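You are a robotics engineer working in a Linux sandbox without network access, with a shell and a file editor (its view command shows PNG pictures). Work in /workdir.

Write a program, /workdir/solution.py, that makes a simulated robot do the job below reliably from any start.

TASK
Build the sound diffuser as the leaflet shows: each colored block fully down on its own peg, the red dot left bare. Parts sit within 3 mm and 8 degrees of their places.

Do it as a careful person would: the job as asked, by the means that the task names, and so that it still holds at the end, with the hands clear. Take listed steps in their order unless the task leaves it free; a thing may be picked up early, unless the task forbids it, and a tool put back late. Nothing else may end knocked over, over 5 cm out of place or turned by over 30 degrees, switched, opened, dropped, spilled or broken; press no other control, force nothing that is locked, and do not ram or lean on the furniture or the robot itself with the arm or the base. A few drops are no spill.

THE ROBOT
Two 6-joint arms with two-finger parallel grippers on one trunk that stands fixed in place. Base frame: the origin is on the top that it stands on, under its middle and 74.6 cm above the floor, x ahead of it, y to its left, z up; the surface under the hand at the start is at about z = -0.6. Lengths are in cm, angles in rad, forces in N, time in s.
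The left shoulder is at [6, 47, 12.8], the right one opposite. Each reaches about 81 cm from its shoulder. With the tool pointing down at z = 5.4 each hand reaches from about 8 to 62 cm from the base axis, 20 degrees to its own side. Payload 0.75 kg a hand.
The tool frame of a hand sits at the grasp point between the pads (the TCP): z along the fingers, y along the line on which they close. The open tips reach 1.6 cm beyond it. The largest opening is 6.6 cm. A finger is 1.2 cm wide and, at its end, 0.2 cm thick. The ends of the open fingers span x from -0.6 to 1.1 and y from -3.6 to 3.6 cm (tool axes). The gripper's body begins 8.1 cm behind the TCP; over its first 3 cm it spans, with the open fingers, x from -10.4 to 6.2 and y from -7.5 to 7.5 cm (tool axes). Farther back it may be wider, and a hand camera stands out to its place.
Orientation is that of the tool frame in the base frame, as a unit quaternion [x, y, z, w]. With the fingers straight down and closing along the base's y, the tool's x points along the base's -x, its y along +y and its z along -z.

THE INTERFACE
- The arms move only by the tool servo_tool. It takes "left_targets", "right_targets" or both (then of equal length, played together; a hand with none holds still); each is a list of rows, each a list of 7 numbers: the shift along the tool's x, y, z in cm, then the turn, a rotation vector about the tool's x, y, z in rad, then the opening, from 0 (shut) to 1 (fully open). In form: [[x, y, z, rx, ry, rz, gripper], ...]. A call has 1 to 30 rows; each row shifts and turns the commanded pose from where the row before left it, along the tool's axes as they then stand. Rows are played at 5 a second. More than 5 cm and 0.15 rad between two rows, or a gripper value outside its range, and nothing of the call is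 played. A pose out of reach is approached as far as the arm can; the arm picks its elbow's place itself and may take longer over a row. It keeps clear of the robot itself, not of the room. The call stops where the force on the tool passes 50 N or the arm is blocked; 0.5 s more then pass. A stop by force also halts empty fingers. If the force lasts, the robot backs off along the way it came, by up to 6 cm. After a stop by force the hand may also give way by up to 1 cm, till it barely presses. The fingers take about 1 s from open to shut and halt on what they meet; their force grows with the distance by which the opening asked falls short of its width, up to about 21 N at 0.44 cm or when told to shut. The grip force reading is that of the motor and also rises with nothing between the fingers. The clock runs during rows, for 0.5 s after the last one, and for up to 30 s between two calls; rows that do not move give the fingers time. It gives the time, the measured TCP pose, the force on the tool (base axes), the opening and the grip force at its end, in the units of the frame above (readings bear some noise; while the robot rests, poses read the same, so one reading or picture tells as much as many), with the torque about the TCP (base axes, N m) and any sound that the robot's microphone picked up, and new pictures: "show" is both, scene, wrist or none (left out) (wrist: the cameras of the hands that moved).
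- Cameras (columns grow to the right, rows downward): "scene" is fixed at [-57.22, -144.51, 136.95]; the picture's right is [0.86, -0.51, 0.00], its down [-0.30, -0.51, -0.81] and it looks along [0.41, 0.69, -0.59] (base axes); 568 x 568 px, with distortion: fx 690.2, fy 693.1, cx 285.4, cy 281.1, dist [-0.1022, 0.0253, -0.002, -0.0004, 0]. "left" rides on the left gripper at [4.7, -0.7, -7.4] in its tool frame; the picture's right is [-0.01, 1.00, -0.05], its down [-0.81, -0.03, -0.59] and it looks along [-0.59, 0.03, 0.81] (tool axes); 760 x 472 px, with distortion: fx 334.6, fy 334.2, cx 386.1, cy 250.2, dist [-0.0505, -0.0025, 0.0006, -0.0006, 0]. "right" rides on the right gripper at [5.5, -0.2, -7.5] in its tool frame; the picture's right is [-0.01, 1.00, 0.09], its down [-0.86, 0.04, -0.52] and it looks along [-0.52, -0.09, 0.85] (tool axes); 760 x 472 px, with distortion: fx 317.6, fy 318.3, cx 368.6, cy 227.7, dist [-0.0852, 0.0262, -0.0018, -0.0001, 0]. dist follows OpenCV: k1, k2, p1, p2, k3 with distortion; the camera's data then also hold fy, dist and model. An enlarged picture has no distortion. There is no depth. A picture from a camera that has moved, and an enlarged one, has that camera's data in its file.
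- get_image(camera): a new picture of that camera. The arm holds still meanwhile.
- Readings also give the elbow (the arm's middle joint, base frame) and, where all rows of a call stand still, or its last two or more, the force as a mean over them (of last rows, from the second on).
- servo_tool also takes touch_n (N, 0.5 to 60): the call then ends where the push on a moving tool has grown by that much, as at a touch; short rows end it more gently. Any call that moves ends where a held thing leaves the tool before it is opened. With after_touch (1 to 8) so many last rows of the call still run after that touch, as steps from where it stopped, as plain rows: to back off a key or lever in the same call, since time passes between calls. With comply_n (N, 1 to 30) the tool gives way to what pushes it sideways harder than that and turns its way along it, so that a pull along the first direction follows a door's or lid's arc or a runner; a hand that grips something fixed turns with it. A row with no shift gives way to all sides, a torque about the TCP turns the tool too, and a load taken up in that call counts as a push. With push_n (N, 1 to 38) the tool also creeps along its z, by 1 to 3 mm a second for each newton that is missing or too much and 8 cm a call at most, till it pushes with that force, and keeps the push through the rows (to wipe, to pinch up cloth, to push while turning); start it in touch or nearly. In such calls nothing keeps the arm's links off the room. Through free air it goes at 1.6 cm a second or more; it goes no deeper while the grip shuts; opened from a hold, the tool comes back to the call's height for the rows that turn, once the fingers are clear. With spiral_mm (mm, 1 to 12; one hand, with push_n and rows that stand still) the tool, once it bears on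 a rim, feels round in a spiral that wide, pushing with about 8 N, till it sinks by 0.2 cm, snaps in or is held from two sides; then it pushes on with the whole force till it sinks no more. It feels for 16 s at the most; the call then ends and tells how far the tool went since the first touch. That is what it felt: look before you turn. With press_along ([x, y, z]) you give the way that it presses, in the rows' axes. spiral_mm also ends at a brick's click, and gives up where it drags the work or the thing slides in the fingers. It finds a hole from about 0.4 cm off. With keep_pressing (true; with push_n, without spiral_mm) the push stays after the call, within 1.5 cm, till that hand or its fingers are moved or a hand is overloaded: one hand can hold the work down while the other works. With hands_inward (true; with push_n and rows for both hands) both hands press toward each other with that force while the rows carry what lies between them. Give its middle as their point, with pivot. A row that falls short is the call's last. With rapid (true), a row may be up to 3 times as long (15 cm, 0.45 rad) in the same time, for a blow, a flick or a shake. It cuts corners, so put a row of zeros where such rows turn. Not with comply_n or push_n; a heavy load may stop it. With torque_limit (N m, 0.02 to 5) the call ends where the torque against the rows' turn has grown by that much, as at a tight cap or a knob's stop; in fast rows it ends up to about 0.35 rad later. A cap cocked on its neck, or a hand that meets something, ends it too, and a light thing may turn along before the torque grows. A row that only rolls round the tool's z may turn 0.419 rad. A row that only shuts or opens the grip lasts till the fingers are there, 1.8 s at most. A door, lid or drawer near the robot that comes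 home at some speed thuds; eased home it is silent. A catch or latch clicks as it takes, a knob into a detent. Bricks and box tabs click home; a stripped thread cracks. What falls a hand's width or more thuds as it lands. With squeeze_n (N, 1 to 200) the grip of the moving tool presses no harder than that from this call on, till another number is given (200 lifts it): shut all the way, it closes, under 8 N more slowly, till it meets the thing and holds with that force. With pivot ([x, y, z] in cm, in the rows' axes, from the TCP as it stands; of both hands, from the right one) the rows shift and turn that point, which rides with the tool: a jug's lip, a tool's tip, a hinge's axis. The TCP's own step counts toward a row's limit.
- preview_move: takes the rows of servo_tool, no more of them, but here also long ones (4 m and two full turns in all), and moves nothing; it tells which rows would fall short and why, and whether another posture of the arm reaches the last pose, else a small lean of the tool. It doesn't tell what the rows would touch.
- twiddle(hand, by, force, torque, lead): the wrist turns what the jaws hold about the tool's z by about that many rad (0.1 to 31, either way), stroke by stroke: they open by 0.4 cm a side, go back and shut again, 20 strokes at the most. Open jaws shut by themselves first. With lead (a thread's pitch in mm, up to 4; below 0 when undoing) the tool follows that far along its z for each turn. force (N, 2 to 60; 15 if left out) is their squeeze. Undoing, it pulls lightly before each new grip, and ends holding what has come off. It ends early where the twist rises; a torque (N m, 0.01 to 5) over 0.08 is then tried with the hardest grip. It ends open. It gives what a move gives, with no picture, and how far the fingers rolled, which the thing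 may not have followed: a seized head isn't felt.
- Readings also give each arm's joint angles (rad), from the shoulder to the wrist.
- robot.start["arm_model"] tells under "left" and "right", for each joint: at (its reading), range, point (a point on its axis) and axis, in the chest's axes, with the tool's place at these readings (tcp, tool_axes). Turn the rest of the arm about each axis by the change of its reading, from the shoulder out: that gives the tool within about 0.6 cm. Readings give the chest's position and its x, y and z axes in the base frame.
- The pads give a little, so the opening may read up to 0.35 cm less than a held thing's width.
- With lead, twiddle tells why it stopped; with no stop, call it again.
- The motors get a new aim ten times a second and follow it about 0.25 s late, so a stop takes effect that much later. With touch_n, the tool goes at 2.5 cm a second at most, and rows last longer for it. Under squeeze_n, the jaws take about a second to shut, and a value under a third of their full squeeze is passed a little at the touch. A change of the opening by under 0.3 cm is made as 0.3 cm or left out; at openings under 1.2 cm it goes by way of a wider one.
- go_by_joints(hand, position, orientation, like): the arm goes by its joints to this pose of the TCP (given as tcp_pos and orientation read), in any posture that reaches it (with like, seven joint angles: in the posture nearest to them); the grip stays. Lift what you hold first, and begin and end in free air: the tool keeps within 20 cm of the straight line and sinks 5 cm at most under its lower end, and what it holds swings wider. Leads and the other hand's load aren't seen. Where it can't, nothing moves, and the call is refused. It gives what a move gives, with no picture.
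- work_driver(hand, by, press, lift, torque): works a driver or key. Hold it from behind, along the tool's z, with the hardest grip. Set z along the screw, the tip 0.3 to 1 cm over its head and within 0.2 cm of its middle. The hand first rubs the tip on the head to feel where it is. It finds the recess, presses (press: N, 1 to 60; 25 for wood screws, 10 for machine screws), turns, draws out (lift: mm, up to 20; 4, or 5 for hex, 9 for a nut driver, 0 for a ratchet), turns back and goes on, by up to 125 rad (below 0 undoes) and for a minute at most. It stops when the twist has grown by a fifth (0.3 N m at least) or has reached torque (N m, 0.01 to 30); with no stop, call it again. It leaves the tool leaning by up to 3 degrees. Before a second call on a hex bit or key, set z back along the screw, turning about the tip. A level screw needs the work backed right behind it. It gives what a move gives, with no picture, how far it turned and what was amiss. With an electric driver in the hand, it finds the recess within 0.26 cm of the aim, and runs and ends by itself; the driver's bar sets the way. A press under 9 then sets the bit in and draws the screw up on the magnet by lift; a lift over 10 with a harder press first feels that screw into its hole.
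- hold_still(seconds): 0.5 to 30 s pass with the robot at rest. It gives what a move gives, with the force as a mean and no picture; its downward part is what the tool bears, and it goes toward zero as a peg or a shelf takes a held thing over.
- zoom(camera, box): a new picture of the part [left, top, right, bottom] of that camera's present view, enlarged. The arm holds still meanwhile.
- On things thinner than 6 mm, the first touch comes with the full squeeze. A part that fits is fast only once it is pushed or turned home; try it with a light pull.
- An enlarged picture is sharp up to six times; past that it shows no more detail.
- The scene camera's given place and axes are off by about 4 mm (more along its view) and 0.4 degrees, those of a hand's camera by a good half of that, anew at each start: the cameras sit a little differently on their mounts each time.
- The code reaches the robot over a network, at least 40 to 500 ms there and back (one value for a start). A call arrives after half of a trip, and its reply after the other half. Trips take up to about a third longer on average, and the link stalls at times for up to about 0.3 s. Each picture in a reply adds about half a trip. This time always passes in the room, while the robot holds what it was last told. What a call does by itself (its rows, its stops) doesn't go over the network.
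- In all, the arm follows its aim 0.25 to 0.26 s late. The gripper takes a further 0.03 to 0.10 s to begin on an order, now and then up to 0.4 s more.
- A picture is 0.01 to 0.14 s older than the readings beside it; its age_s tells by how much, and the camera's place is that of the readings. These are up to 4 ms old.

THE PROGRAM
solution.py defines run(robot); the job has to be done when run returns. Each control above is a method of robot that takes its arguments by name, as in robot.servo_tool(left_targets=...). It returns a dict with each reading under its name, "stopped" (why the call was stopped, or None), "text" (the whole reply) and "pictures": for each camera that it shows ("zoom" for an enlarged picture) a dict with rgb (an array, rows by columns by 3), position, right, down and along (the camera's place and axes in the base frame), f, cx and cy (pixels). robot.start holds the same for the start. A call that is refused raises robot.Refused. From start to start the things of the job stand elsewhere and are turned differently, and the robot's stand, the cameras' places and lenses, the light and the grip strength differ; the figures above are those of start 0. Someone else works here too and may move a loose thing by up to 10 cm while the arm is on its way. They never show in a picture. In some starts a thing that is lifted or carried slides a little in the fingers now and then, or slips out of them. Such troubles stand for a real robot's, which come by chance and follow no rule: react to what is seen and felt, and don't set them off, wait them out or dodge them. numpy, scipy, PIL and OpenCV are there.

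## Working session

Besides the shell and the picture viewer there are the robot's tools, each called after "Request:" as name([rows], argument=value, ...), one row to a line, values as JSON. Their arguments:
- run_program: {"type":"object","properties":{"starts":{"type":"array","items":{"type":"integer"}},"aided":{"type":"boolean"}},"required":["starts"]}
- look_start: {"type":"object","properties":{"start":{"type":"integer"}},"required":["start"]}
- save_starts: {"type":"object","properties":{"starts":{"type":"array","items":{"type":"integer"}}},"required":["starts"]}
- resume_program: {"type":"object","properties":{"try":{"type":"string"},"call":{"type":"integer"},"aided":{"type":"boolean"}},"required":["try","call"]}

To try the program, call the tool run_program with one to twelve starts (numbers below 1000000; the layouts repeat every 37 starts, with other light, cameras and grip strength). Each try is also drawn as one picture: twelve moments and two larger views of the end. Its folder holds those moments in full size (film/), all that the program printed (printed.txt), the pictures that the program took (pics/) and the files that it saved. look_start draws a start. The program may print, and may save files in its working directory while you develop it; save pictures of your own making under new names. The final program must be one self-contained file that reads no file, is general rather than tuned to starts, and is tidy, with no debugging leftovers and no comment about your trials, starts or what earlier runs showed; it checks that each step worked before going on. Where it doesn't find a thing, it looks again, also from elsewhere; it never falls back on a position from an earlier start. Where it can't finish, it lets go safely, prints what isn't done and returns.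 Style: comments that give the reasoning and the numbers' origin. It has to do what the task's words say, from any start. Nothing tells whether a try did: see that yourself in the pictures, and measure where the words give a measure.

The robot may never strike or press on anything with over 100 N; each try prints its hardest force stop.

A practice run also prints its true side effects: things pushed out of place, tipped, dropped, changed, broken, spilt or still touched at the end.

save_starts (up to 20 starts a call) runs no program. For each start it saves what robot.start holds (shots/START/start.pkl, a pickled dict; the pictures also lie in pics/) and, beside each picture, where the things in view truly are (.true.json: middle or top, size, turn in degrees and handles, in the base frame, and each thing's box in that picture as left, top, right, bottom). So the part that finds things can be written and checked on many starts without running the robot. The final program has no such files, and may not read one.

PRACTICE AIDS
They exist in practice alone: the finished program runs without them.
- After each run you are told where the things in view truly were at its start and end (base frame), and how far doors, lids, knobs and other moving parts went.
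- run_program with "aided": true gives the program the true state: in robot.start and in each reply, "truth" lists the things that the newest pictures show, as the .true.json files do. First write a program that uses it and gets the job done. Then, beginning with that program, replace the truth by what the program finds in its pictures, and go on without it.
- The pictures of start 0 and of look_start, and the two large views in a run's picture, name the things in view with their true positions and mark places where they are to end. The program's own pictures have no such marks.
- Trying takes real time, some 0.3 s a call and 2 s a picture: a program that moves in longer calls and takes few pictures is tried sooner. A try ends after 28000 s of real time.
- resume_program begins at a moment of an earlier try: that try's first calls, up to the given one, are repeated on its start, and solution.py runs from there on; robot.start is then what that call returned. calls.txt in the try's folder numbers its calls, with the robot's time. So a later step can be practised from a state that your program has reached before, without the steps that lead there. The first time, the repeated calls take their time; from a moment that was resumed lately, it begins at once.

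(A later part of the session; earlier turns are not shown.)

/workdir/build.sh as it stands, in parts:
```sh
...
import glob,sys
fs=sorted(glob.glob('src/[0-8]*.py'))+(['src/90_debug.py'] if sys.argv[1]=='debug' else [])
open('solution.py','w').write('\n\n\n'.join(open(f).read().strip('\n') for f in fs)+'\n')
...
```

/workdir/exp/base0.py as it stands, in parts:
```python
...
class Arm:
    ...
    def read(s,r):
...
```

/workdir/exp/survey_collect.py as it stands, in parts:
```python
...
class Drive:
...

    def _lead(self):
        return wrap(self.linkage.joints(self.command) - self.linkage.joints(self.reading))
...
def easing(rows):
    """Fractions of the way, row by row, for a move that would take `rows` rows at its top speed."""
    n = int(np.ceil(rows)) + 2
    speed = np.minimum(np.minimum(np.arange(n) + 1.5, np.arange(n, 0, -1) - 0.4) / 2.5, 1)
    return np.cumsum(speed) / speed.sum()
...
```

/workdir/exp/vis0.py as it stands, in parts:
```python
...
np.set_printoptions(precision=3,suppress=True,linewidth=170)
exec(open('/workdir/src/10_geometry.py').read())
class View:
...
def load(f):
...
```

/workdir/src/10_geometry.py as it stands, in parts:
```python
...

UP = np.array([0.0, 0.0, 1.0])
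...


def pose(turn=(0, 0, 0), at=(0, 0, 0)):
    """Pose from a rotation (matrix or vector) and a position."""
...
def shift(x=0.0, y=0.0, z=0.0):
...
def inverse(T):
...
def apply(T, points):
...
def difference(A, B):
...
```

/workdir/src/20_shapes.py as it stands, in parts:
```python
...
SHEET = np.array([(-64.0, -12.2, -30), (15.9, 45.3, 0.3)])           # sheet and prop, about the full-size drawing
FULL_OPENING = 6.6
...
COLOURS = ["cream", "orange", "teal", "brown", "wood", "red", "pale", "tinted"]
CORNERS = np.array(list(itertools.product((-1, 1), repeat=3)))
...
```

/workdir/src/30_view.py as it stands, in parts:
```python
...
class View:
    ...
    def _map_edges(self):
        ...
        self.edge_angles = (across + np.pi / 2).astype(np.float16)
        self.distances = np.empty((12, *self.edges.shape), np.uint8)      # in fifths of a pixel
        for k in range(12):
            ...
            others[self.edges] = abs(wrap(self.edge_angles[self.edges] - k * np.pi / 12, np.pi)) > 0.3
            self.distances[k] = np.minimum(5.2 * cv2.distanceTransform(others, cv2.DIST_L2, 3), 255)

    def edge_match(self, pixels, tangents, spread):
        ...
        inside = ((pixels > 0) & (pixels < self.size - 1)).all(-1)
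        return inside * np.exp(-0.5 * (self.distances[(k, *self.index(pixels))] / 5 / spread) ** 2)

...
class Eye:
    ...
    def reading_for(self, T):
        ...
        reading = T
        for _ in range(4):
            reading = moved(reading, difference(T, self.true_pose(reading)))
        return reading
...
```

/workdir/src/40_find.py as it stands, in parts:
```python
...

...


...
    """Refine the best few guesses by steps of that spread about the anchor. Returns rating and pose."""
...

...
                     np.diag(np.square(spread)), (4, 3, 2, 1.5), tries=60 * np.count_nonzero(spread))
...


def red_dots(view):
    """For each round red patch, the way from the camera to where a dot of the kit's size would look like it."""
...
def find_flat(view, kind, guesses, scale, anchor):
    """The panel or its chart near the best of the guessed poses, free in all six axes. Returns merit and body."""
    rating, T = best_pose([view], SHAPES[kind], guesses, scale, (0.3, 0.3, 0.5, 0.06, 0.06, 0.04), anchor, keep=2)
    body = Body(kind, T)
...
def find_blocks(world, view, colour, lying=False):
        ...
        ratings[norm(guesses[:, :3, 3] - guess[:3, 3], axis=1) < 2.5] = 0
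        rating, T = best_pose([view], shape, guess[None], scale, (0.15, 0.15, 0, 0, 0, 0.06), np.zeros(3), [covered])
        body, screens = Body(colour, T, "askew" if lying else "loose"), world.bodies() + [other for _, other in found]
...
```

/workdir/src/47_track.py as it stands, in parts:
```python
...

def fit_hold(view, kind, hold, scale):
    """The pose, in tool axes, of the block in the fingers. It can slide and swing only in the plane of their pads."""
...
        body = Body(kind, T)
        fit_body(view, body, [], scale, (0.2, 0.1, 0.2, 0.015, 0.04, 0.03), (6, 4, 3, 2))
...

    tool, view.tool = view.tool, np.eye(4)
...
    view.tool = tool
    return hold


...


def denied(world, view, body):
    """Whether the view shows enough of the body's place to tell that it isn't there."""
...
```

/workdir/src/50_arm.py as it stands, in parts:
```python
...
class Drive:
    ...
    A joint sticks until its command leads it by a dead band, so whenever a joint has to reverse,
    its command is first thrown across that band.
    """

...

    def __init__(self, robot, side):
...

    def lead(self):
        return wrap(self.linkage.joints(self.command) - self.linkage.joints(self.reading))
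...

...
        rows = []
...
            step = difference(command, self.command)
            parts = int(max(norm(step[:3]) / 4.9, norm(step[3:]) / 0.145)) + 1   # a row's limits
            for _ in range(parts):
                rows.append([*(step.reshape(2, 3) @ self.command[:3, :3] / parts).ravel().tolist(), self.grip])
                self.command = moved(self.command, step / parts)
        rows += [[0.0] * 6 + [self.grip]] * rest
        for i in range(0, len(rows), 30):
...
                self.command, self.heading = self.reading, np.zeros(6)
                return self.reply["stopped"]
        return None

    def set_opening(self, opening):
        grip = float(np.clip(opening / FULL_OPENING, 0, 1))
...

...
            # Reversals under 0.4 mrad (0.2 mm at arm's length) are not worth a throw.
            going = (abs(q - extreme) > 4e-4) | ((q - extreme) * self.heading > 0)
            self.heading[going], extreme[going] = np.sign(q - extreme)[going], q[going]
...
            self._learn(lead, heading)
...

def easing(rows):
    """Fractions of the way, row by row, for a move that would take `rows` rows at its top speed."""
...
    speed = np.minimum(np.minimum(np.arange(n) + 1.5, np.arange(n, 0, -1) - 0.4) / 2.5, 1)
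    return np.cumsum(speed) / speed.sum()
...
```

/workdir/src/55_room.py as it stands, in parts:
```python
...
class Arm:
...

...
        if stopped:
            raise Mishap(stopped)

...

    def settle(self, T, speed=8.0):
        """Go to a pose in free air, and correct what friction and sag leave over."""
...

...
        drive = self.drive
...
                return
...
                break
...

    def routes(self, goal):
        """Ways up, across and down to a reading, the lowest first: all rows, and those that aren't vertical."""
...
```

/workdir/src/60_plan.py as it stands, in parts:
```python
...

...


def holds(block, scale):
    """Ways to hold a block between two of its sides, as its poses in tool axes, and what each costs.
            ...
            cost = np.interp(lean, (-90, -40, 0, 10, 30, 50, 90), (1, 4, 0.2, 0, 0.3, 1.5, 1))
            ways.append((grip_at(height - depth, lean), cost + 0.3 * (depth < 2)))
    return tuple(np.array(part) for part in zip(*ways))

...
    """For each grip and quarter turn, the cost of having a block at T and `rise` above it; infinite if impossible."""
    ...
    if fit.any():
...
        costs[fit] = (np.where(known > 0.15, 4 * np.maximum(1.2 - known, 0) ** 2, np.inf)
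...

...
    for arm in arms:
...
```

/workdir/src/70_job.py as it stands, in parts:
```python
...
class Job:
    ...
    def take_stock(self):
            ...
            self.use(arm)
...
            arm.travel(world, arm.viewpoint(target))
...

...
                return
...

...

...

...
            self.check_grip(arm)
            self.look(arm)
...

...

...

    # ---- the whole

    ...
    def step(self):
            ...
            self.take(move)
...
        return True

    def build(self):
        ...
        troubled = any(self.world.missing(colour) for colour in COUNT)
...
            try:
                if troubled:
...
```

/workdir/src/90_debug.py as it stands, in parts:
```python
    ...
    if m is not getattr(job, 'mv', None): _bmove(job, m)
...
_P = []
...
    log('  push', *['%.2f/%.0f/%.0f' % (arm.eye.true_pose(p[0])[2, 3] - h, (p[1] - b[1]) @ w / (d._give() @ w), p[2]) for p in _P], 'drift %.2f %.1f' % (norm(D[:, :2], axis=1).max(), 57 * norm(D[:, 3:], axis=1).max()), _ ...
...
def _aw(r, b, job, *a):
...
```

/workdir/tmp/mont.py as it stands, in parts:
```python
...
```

```bash
cd /workdir && python3 - <<'E'
p='src/50_arm.py';s=open(p).read()
a=s.index('    def follow(self');b=s.index('def easing')
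s=s[:a]+'''    def _send(self, commands, rest):
        """Play one command a row, then rest for some rows. Returns why the robot stopped early, or None."""
        rows = []
        for command in commands:
            step = difference(command, self.command)
            parts = int(max(norm(step[:3]) / 4.9, norm(step[3:]) / 0.145)) + 1   # a row's limits
            for _ in range(parts):
                rows.append([*(step.reshape(2, 3) @ self.command[:3, :3] / parts).ravel().tolist(), self.grip])
                self.command = moved(self.command, step / parts)
        rows += [[0.0] * 6 + [self.grip]] * rest
        for i in range(0, len(rows), 30):
            self._read(self.robot.servo_tool(**{self.side + "_targets": rows[i:i + 30]}))
            if self.reply["stopped"]:
                # The robot did not play all that was asked: its command now lies about where the tool is.
                self.command, self.heading = self.reading, np.zeros(6)
                return self.reply["stopped"]
        return None

    def set_opening(self, opening):
        grip = float(np.clip(opening / FULL_OPENING, 0, 1))
        if grip != self.grip:
            self.grip = grip
            self._send([], 2)

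    def follow(self, path, rest=1):
        lead, heading, first = self.lead(), self.heading.copy(), self.linkage.joints(self.reading)
        extreme, commands = first.copy(), []
        for q in self.linkage.joints(np.array(path)):
            # Reversals under 0.4 mrad (0.2 mm at arm's length) are not worth a throw.
            going = (abs(q - extreme) > 4e-4) | ((q - extreme) * self.heading > 0)
            self.heading[going], extreme[going] = np.sign(q - extreme)[going], q[going]
            commands.append(self.linkage.tool(q + lead + self.band * (self.heading - heading)))
        stopped = self._send(commands, rest)
        missed = norm(difference(path[-1], self.reading)[:3])
        short = abs(extreme - first).max() < 0.25
        # Over a long way the arm's sag changes too. Any greater miss means that something is in the way.
        if not stopped and missed > (0.8 if short else 2.5):
            self.relax(lead)
            return "the arm was held up"
        if not stopped and short and missed < 0.3:
            self._learn(lead, heading)
        return stopped

    def _give(self):
        """How far each joint yields for each newton with which the finger tips press down."""
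        axes, origins = self.linkage.axes(self.linkage.joints(self.reading))
        return -np.cross(axes, apply(self.reading, PADS) - origins)[:, 2] / self.STIFFNESS

    def bear_down(self, line, force):
        """Press harder by that force, and steer back onto the vertical through the pose `line`.

        Each joint is given its own share of the load. A command that merely lies lower would make
        the soft arm stretch out and drag the panel along.
        """
        here = shift(z=self.reading[2, 3] - line[2, 3]) @ line
        aim = self.linkage.joints(moved(self.reading, 0.6 * difference(here, self.reading)))
        return self._send([self.linkage.tool(aim + self.lead() + force * self._give())], 0)

    def pressing(self, free_lead):
        """The downward force, reckoned from how much more the commands lead than they did in free air."""
        weighted = self._give() * self.STIFFNESS
        return (self.lead() - free_lead) @ weighted / (self._give() @ weighted)

    def relax(self, free_lead):
        """Take the load off, by bringing the command back to where the tool is."""
        q = self.linkage.joints(self.reading)
        self._send([self.linkage.tool(q + lead) for lead in np.linspace(self.lead(), free_lead, 4)[1:]], 0)


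'''+s[b:]
s=s.replace("_lead()","lead()").replace("def _lead(","def lead(")
s=s.replace('''across that band.
    """
''','''across that band.
    """

    STIFFNESS = np.array([45, 240, 210, 60, 32, 10]) * 100   # N cm/rad: the motors' torque against their lag
''')
open(p,'w').write(s)
p='src/60_plan.py';s=open(p).read()
s=s.replace("PADS = np.array([0.4, 0, 1.6])     # the fingers touch with their very tips\n","")
s=s.replace('''def holds(block, scale):''','''def grip_at(height, lean):
    """A block's pose in tool axes when the pads are that high on it and the tool leans by so many degrees."""
    return inverse(pose(DOWNWARD, height * UP) @ pose((0, np.radians(lean), 0)) @ pose(at=-PADS))


def holds(block, scale):''')
s=s.replace('''            tool = pose(np.diag([-1.0, 1, -1]), (height - depth) * UP) @ pose((0, np.radians(lean), 0)) @ pose(at=-PADS)
''','').replace("ways.append((inverse(tool), cost","ways.append((grip_at(height - depth, lean), cost")
s=s.replace("def station_costs(world, arm, T, grips, rise, ignore):","def station_costs(world, arm, T, grips, rise, ignore, shut=False):")
s=s.replace("        known, clutter = clearances(world, arm.linkage, tools[fit], hand_points(BLOCK * world.scale + FINGER_GAP), ignore)","        points = hand_points(0 if shut else BLOCK * world.scale + FINGER_GAP)\n        known, clutter = clearances(world, arm.linkage, tools[fit], points, ignore)")
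s+='''

def pressing_pose(world, arms, block):
    """The arm, and the tool's pose, that put the shut finger tips on the top of a block when that is fully down."""
    leans, seat, best = np.arange(-50, 51, 10), world.seat(block.cell), (np.inf, None, None)
    grips = np.array([grip_at(HEIGHT[block.kind] * world.scale + 0.5 * abs(np.sin(np.radians(lean))), lean) for lean in leans])
    for arm in arms:
        costs = station_costs(world, arm, seat, grips, 4, [block], shut=True) + abs(leans[:, None] - 10) / 20
        k, quarter = np.unravel_index(costs.argmin(), costs.shape)
        if costs.min() < best[0]:
            best = costs.min(), arm, seat @ QUARTERS[quarter] @ inverse(grips[k])
    return best[1:]
'''
open(p,'w').write(s)
p='src/20_shapes.py';s=open(p).read()
s=s.replace("FULL_OPENING = 6.6\n","FULL_OPENING = 6.6\nPADS = np.array([0.4, 0, 1.6])     # in tool axes: the fingers touch with their very tips\n")
open(p,'w').write(s)
p='src/10_geometry.py';s=open(p).read()
s=s.replace("UP = np.array([0.0, 0.0, 1.0])\n","UP = np.array([0.0, 0.0, 1.0])\nDOWNWARD = np.diag([-1.0, 1.0, -1.0])     # the tool's axes with the fingers straight down\n")
open(p,'w').write(s)
p='src/55_room.py';s=open(p).read()
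s=s.replace("np.diag([-1.0, 1, -1])","DOWNWARD")
a=s.index('    def play(self');b=s.index('    def settle')
s=s[:a]+'''    def play(self, readings):
        stopped = self.drive.follow(readings)
        if stopped:
            raise Mishap(stopped)

    def go(self, T, speed=8.0):
        self.play(straight(self.drive.reading, self.eye.reading_for(T), speed))

'''+s[b:]
a=s.index('    def set_opening');b=s.index('    def routes')
s=s[:a]+'''    def push_down(self, height):
        """Press straight down, harder step by step, till the tool is at that height and sinks no more."""
        drive = self.drive
        line, free_lead = drive.reading, drive.lead()
        for _ in range(25):
            before = self.tool[2, 3] - height
            if drive.bear_down(line, 5 if before > 0.25 else 3):
                return
            left = self.tool[2, 3] - height
            # Below the mark the block is sliding in the fingers. A push fit takes 28 N at most.
            if left < -0.3 or (left < 0.1 and before - left < 0.04) or drive.pressing(free_lead) > 40:
                break
        drive.relax(free_lead)

'''+s[b:]
open(p,'w').write(s)
p='src/50_arm.py';s=open(p).read()
s=s.replace("    n = int(np.ceil(rows)) + 2\n","    n = int(np.ceil(rows + min(3 * rows, 2) + 1e-9))\n")
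open(p,'w').write(s)

p='src/70_job.py';s=open(p).read()
s=s.replace("arm.set_opening","arm.drive.set_opening")
a=s.index('    def line_up');b=s.index('    # ---- the whole')
s=s[:a]+'''    def line_up(self, move, rise):
        """Bring the held block to that height over its seat, by pictures that show both."""
        arm, world = move.arm, self.world
        for _ in range(5):
            arm.settle(shift(z=rise) @ world.seat(move.cell, move.goal) @ inverse(arm.hold), speed=5.0)
            off = self.offset(move) - np.r_[rise * UP, 0, 0, 0]
            # The peg's chamfer takes up about 2.5 mm; half of that is left for the way down.
            if norm(off[:2]) < 0.12 and abs(off[2]) < 0.3 and norm(off[3:]) < 0.025:
                return
        if norm(off[:2]) > 0.25 or norm(off[3:]) > 0.05:
            raise Mishap("the block could not be lined up")

    def offset(self, move):
        """How the held block lies against its seat, from a new picture."""
        self.check_grip(move.arm)
        self.confirm(self.look(move.arm), self.world.panel)
        return difference(move.block.T, self.world.seat(move.cell, move.goal))

    def let_go(self, arm, T):
        block, arm.load = arm.load, None
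        block.T, block.state = T, "loose" if T[2, 2] > 0.95 else "askew"
        arm.drive.set_opening(BLOCK * self.world.scale + FINGER_GAP)
        arm.go(shift(z=3.5) @ arm.tool)

    def set_down(self, move):
        """Stand the held block on the table."""
        arm, self.focus = move.arm, move.goal[:3, 3]
        arm.travel(self.world, shift(z=2.5) @ move.goal @ inverse(arm.hold))
        for rise in (0.8, -0.15):
            self.check_grip(arm)
            self.look(arm)
            arm.go(shift(z=rise) @ move.goal @ inverse(arm.hold), speed=3.0)
        self.let_go(arm, move.goal)

    def insert(self, move):
        """Push the held block home on its peg."""
        arm, block, world, self.focus = move.arm, move.block, self.world, move.goal[:3, 3]
        entry, peg = entry_height(world, move.cell), PEG_HEIGHT * world.scale

        def tool_at(rise):
            return shift(z=rise) @ world.seat(move.cell, move.goal) @ inverse(arm.hold)

        arm.travel(world, tool_at(entry + 1))
        self.line_up(move, entry)
        if entry > peg + 1:
            # The gap to its neighbours is 3 mm; the arm's drift is corrected above each one's top.
            for rise in np.arange(entry, peg + 2, -2.5 * world.scale)[1:]:
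                arm.settle(tool_at(rise), speed=5.0)
            self.line_up(move, peg + 0.6)
        arm.go(tool_at(peg - 0.45), speed=2.5)
        off = self.offset(move)
        if norm(off[:2]) > 0.25 or norm(off[3:]) > 0.06:
            raise Mishap("the hole has missed the peg")
        arm.push_down(tool_at(0)[2, 3])
        self.check_grip(arm)
        self.let_go(arm, world.seat(move.cell, move.goal))
        block.state, block.cell = "seated", move.cell
        self.see_home(arm, block)

    def see_home(self, arm, block):
        """Measure how high a block stands on its peg, and press on its top until it is fully down."""
        world = self.world
        for _ in range(3):
            # While it is being measured, the block must not serve as a landmark.
            world.blocks.remove(block)
            proud = standing_proud(world, self.look(arm), block)
            if proud is None:
                raise Mishap("the block has not stayed on its peg")
            world.blocks.append(block)
            if proud < 0.13:
                return
            arm, T = pressing_pose(world, self.arms, block)
            if not arm:
                break
            self.use(arm)
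            arm.drive.set_opening(0)
            arm.travel(world, shift(z=proud + 1.5) @ T)
            arm.settle(shift(z=proud + 0.3) @ T, speed=3.0)
            arm.push_down(T[2, 3] - 0.15)
            arm.go(shift(z=2.5) @ T)
            arm.drive.set_opening(FULL_OPENING)
        print(f"The {block.kind} block on peg {block.cell} may not be fully down.")

'''+s[b:]
s=s.replace("        self.put(move)\n","        (self.insert if move.cell else self.set_down)(move)\n").replace("for _ in range(4):\n            try","for _ in range(6):\n            try")
open(p,'w').write(s)

p='src/47_track.py';s=open(p).read()
a=s.index('def fit_hold');b=s.index('def denied')
s=s[:a]+'''def fit_hold(view, kind, hold, scale):
    """The pose, in tool axes, of the block in the fingers. It can slide and swing only in the plane of their pads."""
    def fitted(T):
        body = Body(kind, T)
        fit_body(view, body, [], scale, (0.2, 0.1, 0.2, 0.015, 0.04, 0.03), (6, 4, 3, 2))
        return evidence(view, body, [], scale)[1], body.T

    tool, view.tool = view.tool, np.eye(4)
    share, hold = fitted(hold)
    if share < 0.85:
        spread, anchor = np.array([0.5, 0, 0.5, 0, 0.15, 0]), apply(inverse(hold), PADS)
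        guesses = stepped(hold, anchor, np.random.default_rng(0).normal(0, spread, (1500, 6)))
        slid = fitted(best_pose([view], SHAPES[kind], guesses, scale, spread / 3, anchor)[1])
        hold = slid[1] if slid[0] > share + 0.08 else hold
    view.tool = tool
    return hold


def standing_proud(world, view, block):
    """How high above its seat a block on a peg stands, or None if the view doesn't show it there."""
    seat, fits = world.seat(block.cell, block.T), []
    for rise in (0, 0.35, 0.7, 1.05):
        body = Body(block.kind, shift(z=rise) @ seat)
        fit_body(view, body, world.bodies(), world.scale, (0.1, 0.1, 0.3, 0.01, 0.01, 0.03), (5, 3, 2, 2))
        fits.append((evidence(view, body, world.bodies(), world.scale)[1], body.T[2, 3] - seat[2, 3]))
    share, rise = max(fits)
    return rise if share > 0.45 else None


'''+s[b:]
open(p,'w').write(s)
p='src/40_find.py';s=open(p).read()
a=s.index('def best_pose');b=s.index('def red_dots')
s=s[:a]+'''def stepped(T, anchor, steps):
    """The pose T after each of many steps, which turn it about its point `anchor`."""
    turns = Rotation.from_rotvec(steps[:, 3:]) * Rotation.from_matrix(T[:3, :3])
    return poses_through(turns, anchor, apply(T, anchor) + steps[:, :3])


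def best_pose(views, shape, guesses, scale, spread, anchor, covers=None, keep=3):
    """Refine the best few guesses by steps of that spread about the anchor. Returns rating and pose."""
    def merit(poses, blur):
        return np.mean([rate(view, shape, poses, scale, blur, covered)
                        for view, covered in zip(views, covers or itertools.repeat(None))], axis=0)

    refined = []
    for guess in guesses[np.argsort(-merit(guesses, 4))[:keep]]:
        step = climb(lambda steps, blur: merit(stepped(guess, anchor, steps), blur),
                     np.diag(np.square(spread)), (4, 3, 2, 1.5), tries=60 * np.count_nonzero(spread))
        refined.append(stepped(guess, anchor, step[None])[0])
    ratings = merit(np.array(refined), 1.5)
    return ratings.max(), refined[ratings.argmax()]


'''+s[b:]
s=s.replace("best_pose(view, SHAPES","best_pose([view], SHAPES").replace("best_pose(view, shape, guess[None], scale, (0.15, 0.15, 0, 0, 0, 0.06), shape.boxes[0, 0] * scale, covered)","best_pose([view], shape, guess[None], scale, (0.15, 0.15, 0, 0, 0, 0.06), np.zeros(3), [covered])")
open(p,'w').write(s)
p='src/30_view.py';s=open(p).read()
s=s.replace("np.empty((12, *self.edges.shape), np.float16)","np.empty((12, *self.edges.shape), np.uint8)      # in fifths of a pixel").replace("np.minimum(cv2.distanceTransform(others, cv2.DIST_L2, 3), 200)","np.minimum(5.2 * cv2.distanceTransform(others, cv2.DIST_L2, 3), 255)").replace("self.index(pixels))].astype(float) / spread)","self.index(pixels))] / 5 / spread)")
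open(p,'w').write(s)
p='src/90_debug.py';s=open(p).read()
s=s.replace("_wrap(Job, 'put', None, _bput)","""_wrap(Job, 'insert', None, _bput); _wrap(Job, 'set_down', None, _bput)
_P = []
_wrap(Drive, 'bear_down', lambda r, b, d, line, f: _P.append((d.reading, d.lead(), d.reply[d.side + '_force'][2], r)))
def _apush(r, b, arm, h):
    d = arm.drive; w = d._give() * d.STIFFNESS; D = np.array([difference(p[0], b[0]) for p in _P])
    log('  push', *['%.2f/%.0f/%.0f' % (arm.eye.true_pose(p[0])[2, 3] - h, (p[1] - b[1]) @ w / (d._give() @ w), p[2]) for p in _P], 'drift %.2f %.1f' % (norm(D[:, :2], axis=1).max(), 57 * norm(D[:, 3:], axis=1).max()), _P[-1][3] or ''); _P.clear()
_wrap(Arm, 'push_down', _apush, lambda arm, h: (arm.drive.reading, arm.drive.lead()))
_sp = standing_proud
def standing_proud(*a):
    r = _sp(*a); log('  proud', r and round(r, 2)); return r""")
open(p,'w').write(s)
E
./build.sh debug; cat > tmp/watch.sh <<'E'
while true; do echo $(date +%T) $(free -m | awk 'NR==2{print $3}') $(ps aux | grep -c '[p]ython'); sleep 60; done > /workdir/tmp/watch.log
E
nohup timeout 2400 bash tmp/watch.sh >/dev/null 2>&1 &
```

```text
1830 solution.py
```

Request:
run_program(starts=[4,1,6,18])

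```text
start 4: the program ran to its end; ended at 485 s after 249 calls; force stops 0; side effects: block cream is still touched; picture: runs/012_start4/film.png
truly, at the start (base frame, cm): diffuser panel middle [36.0, 7.6, 0.9], turned -80.0 degrees; cream block middle [13.7, 10.7, 1.0], turned -139.0 degrees; cream block middle [30.9, -21.1, 1.0], turned 170.0 degrees; cream block middle [23.5, -7.7, 1.0], turned -61.0 degrees; cream block middle [16.8, 26.2, 1.0], turned -8.0 degrees; orange block middle [43.1, 31.6, 2.2], turned -37.0 degrees; orange block middle [36.8, -24.4, 2.2], turned 79.0 degrees; orange block middle [32.7, -10.9, 2.2], turned -84.0 degrees; orange block middle [17.8, 33.1, 2.2], turned 153.0 degrees; teal block middle [41.1, -9.1, 3.5], turned -122.0 degrees; teal block middle [38.4, -16.9, 3.5], turned -84.0 degrees; teal block middle [27.7, 23.1, 3.5], turned -87.0 degrees; teal block middle [36.5, 31.6, 3.5], turned -108.0 degrees; brown block middle [36.9, 22.2, 4.7], turned -94.0 degrees; brown block middle [56.7, -22.9, 4.7], turned 14.0 degrees; brown block middle [45.9, -20.2, 4.7], turned -132.0 degrees
truly, at the end (base frame, cm): diffuser panel middle [26.9, 49.6, 24.3], turned 2.0 degrees; cream block middle [33.8, 47.6, 24.6], turned -89.0 degrees; cream block middle [30.9, -21.1, 1.0], turned 170.0 degrees; cream block middle [29.6, 51.8, 26.1], turned 1.0 degrees; cream block middle [21.4, 42.9, 28.0], turned -179.0 degrees; orange block middle [43.1, 31.6, 2.2], turned -37.0 degrees; orange block middle [36.8, -24.4, 2.2], turned 79.0 degrees; orange block middle [32.7, -10.9, 2.2], turned -84.0 degrees; orange block middle [17.8, 33.1, 2.2], turned 153.0 degrees; teal block middle [41.1, -9.1, 3.5], turned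 -122.0 degrees; teal block middle [38.4, -16.9, 3.5], turned -84.0 degrees; teal block middle [27.7, 23.1, 3.5], turned -87.0 degrees; teal block middle [36.5, 31.6, 3.5], turned -108.0 degrees; brown block middle [36.9, 22.2, 4.7], turned -94.0 degrees; brown block middle [56.7, -22.9, 4.7], turned 14.0 degrees; brown block middle [45.9, -20.2, 4.7], turned -132.0 degrees
Looking again: the arm was held up
Looking again: the arm was held up
Looking again: the arm was held up
Looking again: the arm was held up
Looking again: the panel part is not where it was
Looking again: the panel part is not where it was
views 59 real 433 cpu 36

start 1: the program ran to its end; ended at 505 s after 252 calls; force stops 0; side effects: none; picture: runs/012_start1/film.png
truly, at the start (base frame, cm): diffuser panel middle [33.9, 9.9, 0.8], turned 172.0 degrees; cream block middle [27.5, 24.4, 0.9], turned -154.0 degrees; cream block middle [15.5, -13.3, 0.9], turned 145.0 degrees; cream block middle [27.9, -13.3, 0.9], turned -48.0 degrees; cream block middle [29.0, 42.6, 0.9], turned 118.0 degrees; orange block middle [40.5, -5.0, 2.0], turned 1.0 degrees; orange block middle [33.6, -17.3, 2.0], turned 54.0 degrees; orange block middle [31.9, -7.8, 2.0], turned -85.0 degrees; orange block middle [19.2, 14.4, 2.0], turned -7.0 degrees; teal block middle [50.7, 3.2, 3.2], turned -18.0 degrees; teal block middle [49.2, 26.1, 3.2], turned -52.0 degrees; teal block middle [53.6, 39.4, 3.2], turned -87.0 degrees; teal block middle [42.6, 32.8, 3.2], turned -7.0 degrees; brown block middle [48.3, -7.1, 4.4], turned 121.0 degrees; brown block middle [54.7, -21.1, 4.4], turned -62.0 degrees; brown block middle [39.0, 23.7, 4.4], turned -91.0 degrees
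truly, at the end (base frame, cm): diffuser panel middle [33.7, 10.0, 0.8], turned 172.0 degrees; cream block middle [31.4, 8.3, 2.8], turned 172.0 degrees; cream block middle [40.5, 15.2, 2.8], turned -98.0 degrees; cream block middle [34.9, 3.7, 2.8], turned -7.0 degrees; cream block middle [27.9, 12.8, 2.8], turned 82.0 degrees; orange block middle [40.5, -5.0, 2.0], turned 1.0 degrees; orange block middle [33.6, -17.3, 2.0], turned 54.0 degrees; orange block middle [31.9, -7.8, 2.0], turned -85.0 degrees; orange block middle [19.2, 14.4, 2.0], turned -7.0 degrees; teal block middle [50.7, 3.2, 3.2], turned -18.0 degrees; teal block middle [49.2, 26.1, 3.2], turned -52.0 degrees; teal block middle [53.6, 39.4, 3.2], turned -87.0 degrees; teal block middle [42.6, 32.8, 3.2], turned -7.0 degrees; brown block middle [48.3, -7.1, 4.4], turned 121.0 degrees; brown block middle [54.7, -21.1, 4.4], turned -62.0 degrees; brown block middle [39.0, 23.7, 4.4], turned -91.0 degrees
Looking again: the arm was held up
Looking again: the arm was held up
Looking again: the arm was held up
Looking again: the arm was held up
Looking again: no clear way
Looking again: no clear way
views 62 real 399 cpu 31

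start 6: the program crashed; ended at 21 s after 9 calls; force stops 0; side effects: none; picture: runs/012_start6/film.png
truly, at the start (base frame, cm): diffuser panel middle [33.2, 5.1, 0.8], turned -76.0 degrees; cream block middle [13.7, 4.3, 0.9], turned -172.0 degrees; cream block middle [6.4, -27.1, 0.9], turned 157.0 degrees; cream block middle [22.8, -12.5, 0.9], turned 62.0 degrees; cream block middle [0.6, 13.4, 0.9], turned 111.0 degrees; orange block middle [22.3, 17.9, 2.1], turned -81.0 degrees; orange block middle [19.8, -26.3, 2.1], turned 112.0 degrees; orange block middle [42.2, -8.1, 2.1], turned -85.0 degrees; orange block middle [31.1, 23.3, 2.1], turned -80.0 degrees; teal block middle [52.3, -25.9, 3.3], turned 161.0 degrees; teal block middle [33.8, -16.7, 3.3], turned -68.0 degrees; teal block middle [46.4, -16.7, 3.3], turned -75.0 degrees; teal block middle [15.4, 27.9, 3.3], turned 96.0 degrees; brown block middle [36.8, 25.2, 4.5], turned -89.0 degrees; brown block middle [32.3, 32.3, 4.5], turned -171.0 degrees; brown block middle [34.5, -10.0, 4.5], turned 76.0 degrees
truly, at the end (base frame, cm): diffuser panel middle [33.2, 5.1, 0.8], turned -76.0 degrees; cream block middle [13.7, 4.3, 0.9], turned -172.0 degrees; cream block middle [6.4, -27.1, 0.9], turned 157.0 degrees; cream block middle [22.8, -12.5, 0.9], turned 62.0 degrees; cream block middle [0.6, 13.4, 0.9], turned 111.0 degrees; orange block middle [22.3, 17.9, 2.1], turned -81.0 degrees; orange block middle [19.8, -26.3, 2.1], turned 112.0 degrees; orange block middle [42.2, -8.1, 2.1], turned -85.0 degrees; orange block middle [31.1, 23.3, 2.1], turned -80.0 degrees; teal block middle [52.3, -25.9, 3.3], turned 161.0 degrees; teal block middle [33.8, -16.7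, 3.3], turned -68.0 degrees; teal block middle [46.4, -16.7, 3.3], turned -75.0 degrees; teal block middle [15.4, 27.9, 3.3], turned 96.0 degrees; brown block middle [36.8, 25.2, 4.5], turned -89.0 degrees; brown block middle [32.3, 32.3, 4.5], turned -171.0 degrees; brown block middle [34.5, -10.0, 4.5], turned 76.0 degrees
views 2 real 12 cpu 1
Traceback (most recent call last):
  File "solution.py", line 1827, in run
    try: _run(robot)
         ~~~~^^^^^^^
  File "solution.py", line 1761, in run
    job.build()
    ~~~~~~~~~^^
  File "solution.py", line 1744, in build
    self.survey()
    ~~~~~~~~~~~^^
  File "solution.py", line 1776, in g
    try: r = f(*a, **k)
             ~^^^^^^^^^
  File "solution.py", line 1552, in survey
    arm.play(swing(arm.linkage, arm.drive.reading, arm.viewpoint(np.add(target, aside))))
    ~~~~~~~~^^^^^^^^^^^^^^^^^^^^^^^^^^^^^^^^^^^^^^^^^^^^^^^^^^^^^^^^^^^^^^^^^^^^^^^^^^^^^
  File "solution.py", line 1288, in play
    raise Mishap(stopped)
<run_path>.Mishap: stopped in row 23 (left hand): the arm was blocked (upper arm on something outside); the commanded pose is now the measured one

start 18: the program crashed; ended at 22 s after 9 calls; force stops 0; side effects: none; picture: runs/012_start18/film.png
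truly, at the start (base frame, cm): diffuser panel middle [39.0, 4.9, 1.4], turned -94.0 degrees; cream block middle [23.8, 13.4, 1.5], turned -48.0 degrees; cream block middle [24.5, -24.0, 1.5], turned -173.0 degrees; cream block middle [26.2, -9.3, 1.5], turned -113.0 degrees; cream block middle [5.1, 13.5, 1.5], turned 124.0 degrees; orange block middle [23.2, 7.1, 2.6], turned 176.0 degrees; orange block middle [32.7, -19.4, 2.6], turned 15.0 degrees; orange block middle [22.7, -2.4, 2.6], turned -72.0 degrees; orange block middle [46.7, -10.0, 2.6], turned 137.0 degrees; teal block middle [42.7, 29.8, 3.8], turned -39.0 degrees; teal block middle [54.6, -23.2, 3.8], turned 124.0 degrees; teal block middle [40.7, -10.2, 3.8], turned -1.0 degrees; teal block middle [33.9, 21.5, 3.8], turned 103.0 degrees; brown block middle [42.0, 22.6, 5.0], turned -82.0 degrees; brown block middle [65.5, -12.2, 5.0], turned 105.0 degrees; brown block middle [35.0, 37.0, 5.0], turned -98.0 degrees
truly, at the end (base frame, cm): diffuser panel middle [39.0, 4.9, 1.4], turned -94.0 degrees; cream block middle [23.8, 13.4, 1.5], turned -48.0 degrees; cream block middle [24.5, -24.0, 1.5], turned -173.0 degrees; cream block middle [26.2, -9.3, 1.5], turned -113.0 degrees; cream block middle [5.1, 13.5, 1.5], turned 124.0 degrees; orange block middle [23.2, 7.1, 2.6], turned 176.0 degrees; orange block middle [32.7, -19.4, 2.6], turned 15.0 degrees; orange block middle [22.7, -2.4, 2.6], turned -72.0 degrees; orange block middle [46.7, -10.0, 2.6], turned 137.0 degrees; teal block middle [42.7, 29.8, 3.8], turned -39.0 degrees; teal block middle [54.6, -23.2, 3.8], turned 124.0 degrees; teal block middle [40.7, -10.2, 3.8], turned -1.0 degrees; teal block middle [33.9, 21.5, 3.8],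 turned 103.0 degrees; brown block middle [42.0, 22.6, 5.0], turned -82.0 degrees; brown block middle [65.5, -12.2, 5.0], turned 105.0 degrees; brown block middle [35.0, 37.0, 5.0], turned -98.0 degrees
views 2 real 12 cpu 0
Traceback (most recent call last):
  File "solution.py", line 1827, in run
    try: _run(robot)
         ~~~~^^^^^^^
  File "solution.py", line 1761, in run
    job.build()
    ~~~~~~~~~^^
  File "solution.py", line 1744, in build
    self.survey()
    ~~~~~~~~~~~^^
  File "solution.py", line 1776, in g
    try: r = f(*a, **k)
             ~^^^^^^^^^
  File "solution.py", line 1552, in survey
    arm.play(swing(arm.linkage, arm.drive.reading, arm.viewpoint(np.add(target, aside))))
    ~~~~~~~~^^^^^^^^^^^^^^^^^^^^^^^^^^^^^^^^^^^^^^^^^^^^^^^^^^^^^^^^^^^^^^^^^^^^^^^^^^^^^
  File "solution.py", line 1288, in play
    raise Mishap(stopped)
<run_path>.Mishap: stopped in row 25 (left hand): the arm was blocked (upper arm on something outside); the commanded pose is now the measured one
```

```bash
cd /workdir && cat tmp/watch.log | tail -12 | tr '\n' ';'; cut -c1-170 runs/012_start4/trace.txt | grep -v -E "^WORLD|^v[0-9]+ .*\]$" ; echo; grep -v "^WORLD" runs/012_start1/trace.txt | sed 's/ d\[.*off/ off/' | cut -c1-150 | sed -n '1,42p'
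```

```text
11:58:16 326 1;11:59:16 305 1;12:00:16 310 1;12:01:16 261 1;12:02:16 245 1;12:03:16 247 1;12:04:16 249 1;12:05:16 250 1;12:06:16 249 1;12:07:16 249 1;12:08:16 250 1;12:09:16 249 1;MOVE left cream loose [16.6 26.2 -1.1] -> (0, 0) [28.3 12.8  1.1] lean 10 cost 0.6 w 6.59
  push 0.81/4/10 0.69/8/14 0.38/10/17 0.05/11/19 0.05/14/24 drift 0.12 0.8 
  proud 0.03
MOVE right cream loose [13.5 10.7 -1.1] -> (3, 1) [34.9  0.9  1.1] lean 10 cost 0.6 w 6.59
  !! take the arm was held up
STOCK [13.49 10.68  0.7 ]
MOVE right cream held [13.5 10.7 -1.1] -> (3, 1) [34.9  0.9  1.1] lean 11 cost 0.0 w 3.90
  push 0.77/4/11 0.74/8/11 0.64/13/18 0.53/17/19 0.17/20/24 0.01/23/28 -0.02/25/34 drift 0.24 0.9 
  proud 0.07
MOVE left cream loose [23.3 -7.7 -1.1] -> (2, 2) [38.3  5.8  1.1] lean 0 cost 0.6 w 6.59
  !! take the arm was held up
STOCK [23.32 -7.74  0.7 ]
MOVE left cream loose [23.3 -7.7 -1.1] -> (2, 2) [38.2  5.8  1.1] lean 0 cost 0.6 w 5.30
  push 0.77/4/10 0.53/8/16 0.36/12/19 -0.02/14/19 -0.04/17/26 drift 0.07 0.5 
  !! insert the arm was held up
STOCK [38.24  5.79  1.06]
MOVE left cream loose [38.2  5.8  1.1] -> (1, 3) [41.7 10.8  1.1] lean -20 cost 3.4 w 6.59
  !! take the arm was held up
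STOCK [38.18  5.84  2.81]
MOVE left cream held [38.2  5.8  1.1] -> (2, 2) [38.2  5.8  1.1] lean -20 cost 0.7 w 3.90
  !! insert the panel part is not where it was
STOCK [38.23  5.82  1.06]
MOVE left cream held [38.2  6.   5.3] -> (1, 3) [41.7 10.9  1.1] lean -20 cost 1.4 w 3.90
  !! insert the panel part is not where it was

MOVE left cream loose [27.4 24.5 -1. ] -> (2, 2) [31.4  8.2  1. ] lean 0 cost 1.0 w 6.61
v17 t97 agr 540/0.92 p 163/0.93/1.00 c 35/0.97/1.00 d[-0.03 0.09 -0.06]
v18 t101 agr 448/0.93 p 233/0.94/1.00 c 61/0.92/1.00 d[ 0. -0.02 -0.04]
v19 t106 agr 257/0.95 p 184/0.94/1.00 c 59/0.75/1.00 d[-0.02 -0.03 0.02] dh[ 0.02 0. 0.04 -0.16 0.39 -0.02]
v20 t114 agr 579/0.94 p 357/0.97/1.00 c 59/0.88/1.00 off[-0.26 0.03 1.84 -0.49 0.71 0.22]
v21 t117 agr 577/0.94 p 352/0.94/1.00 c 59/0.93/1.00 off[-0.12 -0.05 1.93 -0.31 0.27 0.1 ]
v22 t121 agr 571/0.93 p 347/0.93/1.00 c 59/0.92/1.00 off[-0.05 0.05 1.95 -0.09 0.5 0.09]
v23 t123 agr 543/0.94 p 330/0.94/1.00 c 59/0.81/1.00 off[ 0.01 -0.11 0.88 -0.39 0.25 -0.26]
  push 0.48/2/7 0.03/4/12 -0.01/6/17 drift 0.10 0.6 
v24 t130 agr 625/0.89 p 387/0.88/1.00 o 85/1.00/1.00 d[-0.04 -0.01 0.02]
  proud 0.05
MOVE left cream loose [29.  42.7 -1. ] -> (3, 1) [28.1 12.8  1. ] lean 0 cost 1.0 w 5.04
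v25 t138 agr 299/0.94 p 83/0.82/1.00 c 35/1.00/1.00 d[-0.01 -0.05 0.07]
v26 t142 agr 142/0.96 p 7/1.00/nan c 60/0.95/1.00 d[-0.07 0.06 0.06]
v27 t152 agr 0/0.00 p 0/0.00/nan c 61/0.90/1.00 d[-0.03 0.01 -0. ] dh[ 0.03 0.03 0.05 -0.09 0.1 0.19]
v28 t159 agr 430/0.93 p 276/0.90/1.00 c 60/0.97/1.00 off[0.04 0.15 4. 0.53 0.53 0.24]
v29 t163 agr 416/0.93 p 256/0.87/1.00 c 60/0.97/1.00 off[ 0. -0.04 3.99 -0. 0.14 0.2 ]
v30 t167 agr 377/0.89 p 241/0.84/1.00 c 60/0.98/1.00 off[-0.09 0.12 1.7 0.43 0.15 -0.34]
v31 t167 agr 377/0.90 p 241/0.83/1.00 c 60/1.00/1.00 off[-0.08 0.11 1.7 0.42 0.14 -0.3 ]
v32 t169 agr 383/0.91 p 246/0.83/1.00 c 60/0.98/1.00 off[-0.07 0.09 1.7 0.24 0.34 -0.16]
v33 t171 agr 395/0.89 p 240/0.83/1.00 c 60/0.97/1.00 off[-0.01 -0. 0.84 -0.06 0.07 0.25]
  push 0.63/3/7 0.39/6/9 0.01/7/8 0.01/10/16 drift 0.16 0.7 
v34 t178 agr 427/0.85 p 286/0.77/0.95 c 78/0.94/1.00 d[-0.02 0.03 0.02]
  proud 0.05
MOVE right cream loose [ 27.5 -13.3  -1. ] -> (1, 3) [34.7  3.7  1. ] lean 10 cost 1.5 w 6.61
v35 t199 agr 205/0.88 p 21/1.00/nan c 45/0.84/1.00 d[-0.04 0.01 -0.05]
v36 t204 agr 240/0.97 p 0/0.00/nan c 75/1.00/1.00 d[-0.01 0.07 -0.03]
v37 t211 agr 163/0.94 p 0/0.00/nan c 79/0.99/1.00 d[-0.03 0.02 -0.01] dh[ 0.01 0. -0.04 -0.11 -0.19 -0.13]
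v38 t229 agr 455/0.91 p 212/0.87/1.00 c 79/0.90/1.00 off[-0.22 -0.17 3.6 -0.65 0.45 0.32]
v39 t230 agr 466/0.89 p 207/0.83/1.00 c 79/0.96/1.00 off[ 0.01 -0.02 4.05 -0.02 0.33 0.05]
v40 t235 agr 455/0.89 p 218/0.86/1.00 c 79/0.90/1.00 off[-0.09 -0.07 1.66 -0.65 0.46 -0.06]
v41 t237 agr 442/0.91 p 216/0.83/1.00 c 78/0.86/1.00 off[ 0.03 0.08 0.87 -0.17 -0.07 0.26]
  push 0.55/3/7 0.03/6/8 -0.00/9/16 drift 0.23 0.9 
v42 t244 agr 528/0.83 p 267/0.73/1.00 c 66/0.83/0.80 d[-0.02 0.04 0.02]
  proud 0.05
MOVE left cream loose [ 15.1 -13.2  -1. ] -> (0, 0) [40.5 14.9  1. ] lean 20 cost 1.6 w 5.04
v43 t268 agr 164/0.92 p 90/0.94/1.00 c 34/1.00/1.00 d[ 0.01 -0.03 -0.05]
v44 t273 agr 56/0.96 p 11/0.82/nan c 45/1.00/1.00 d[ 0. 0.01 -0.07]
  !! take the arm was held up
STOCK [ 15.09 -13.24   0.63]
v45 t296 agr 378/0.90 p 169/0.89/1.00 c 25/0.80/1.00 d[0.02 0.01 0.04]
v46 t301 agr 435/0.94 p 113/0.96/1.00 c 30/0.83/1.00 d[-0.01 -0.06 0.04]
```

```bash
cd /workdir && ls runs/012_start6/film | tail -4; python3 tmp/mont.py tmp/a.png 3 $(ls runs/012_start6/film/* | tail -3)
```

```text
08_21s.png
09_21s.png
10_21s.png
11_21s.png
```

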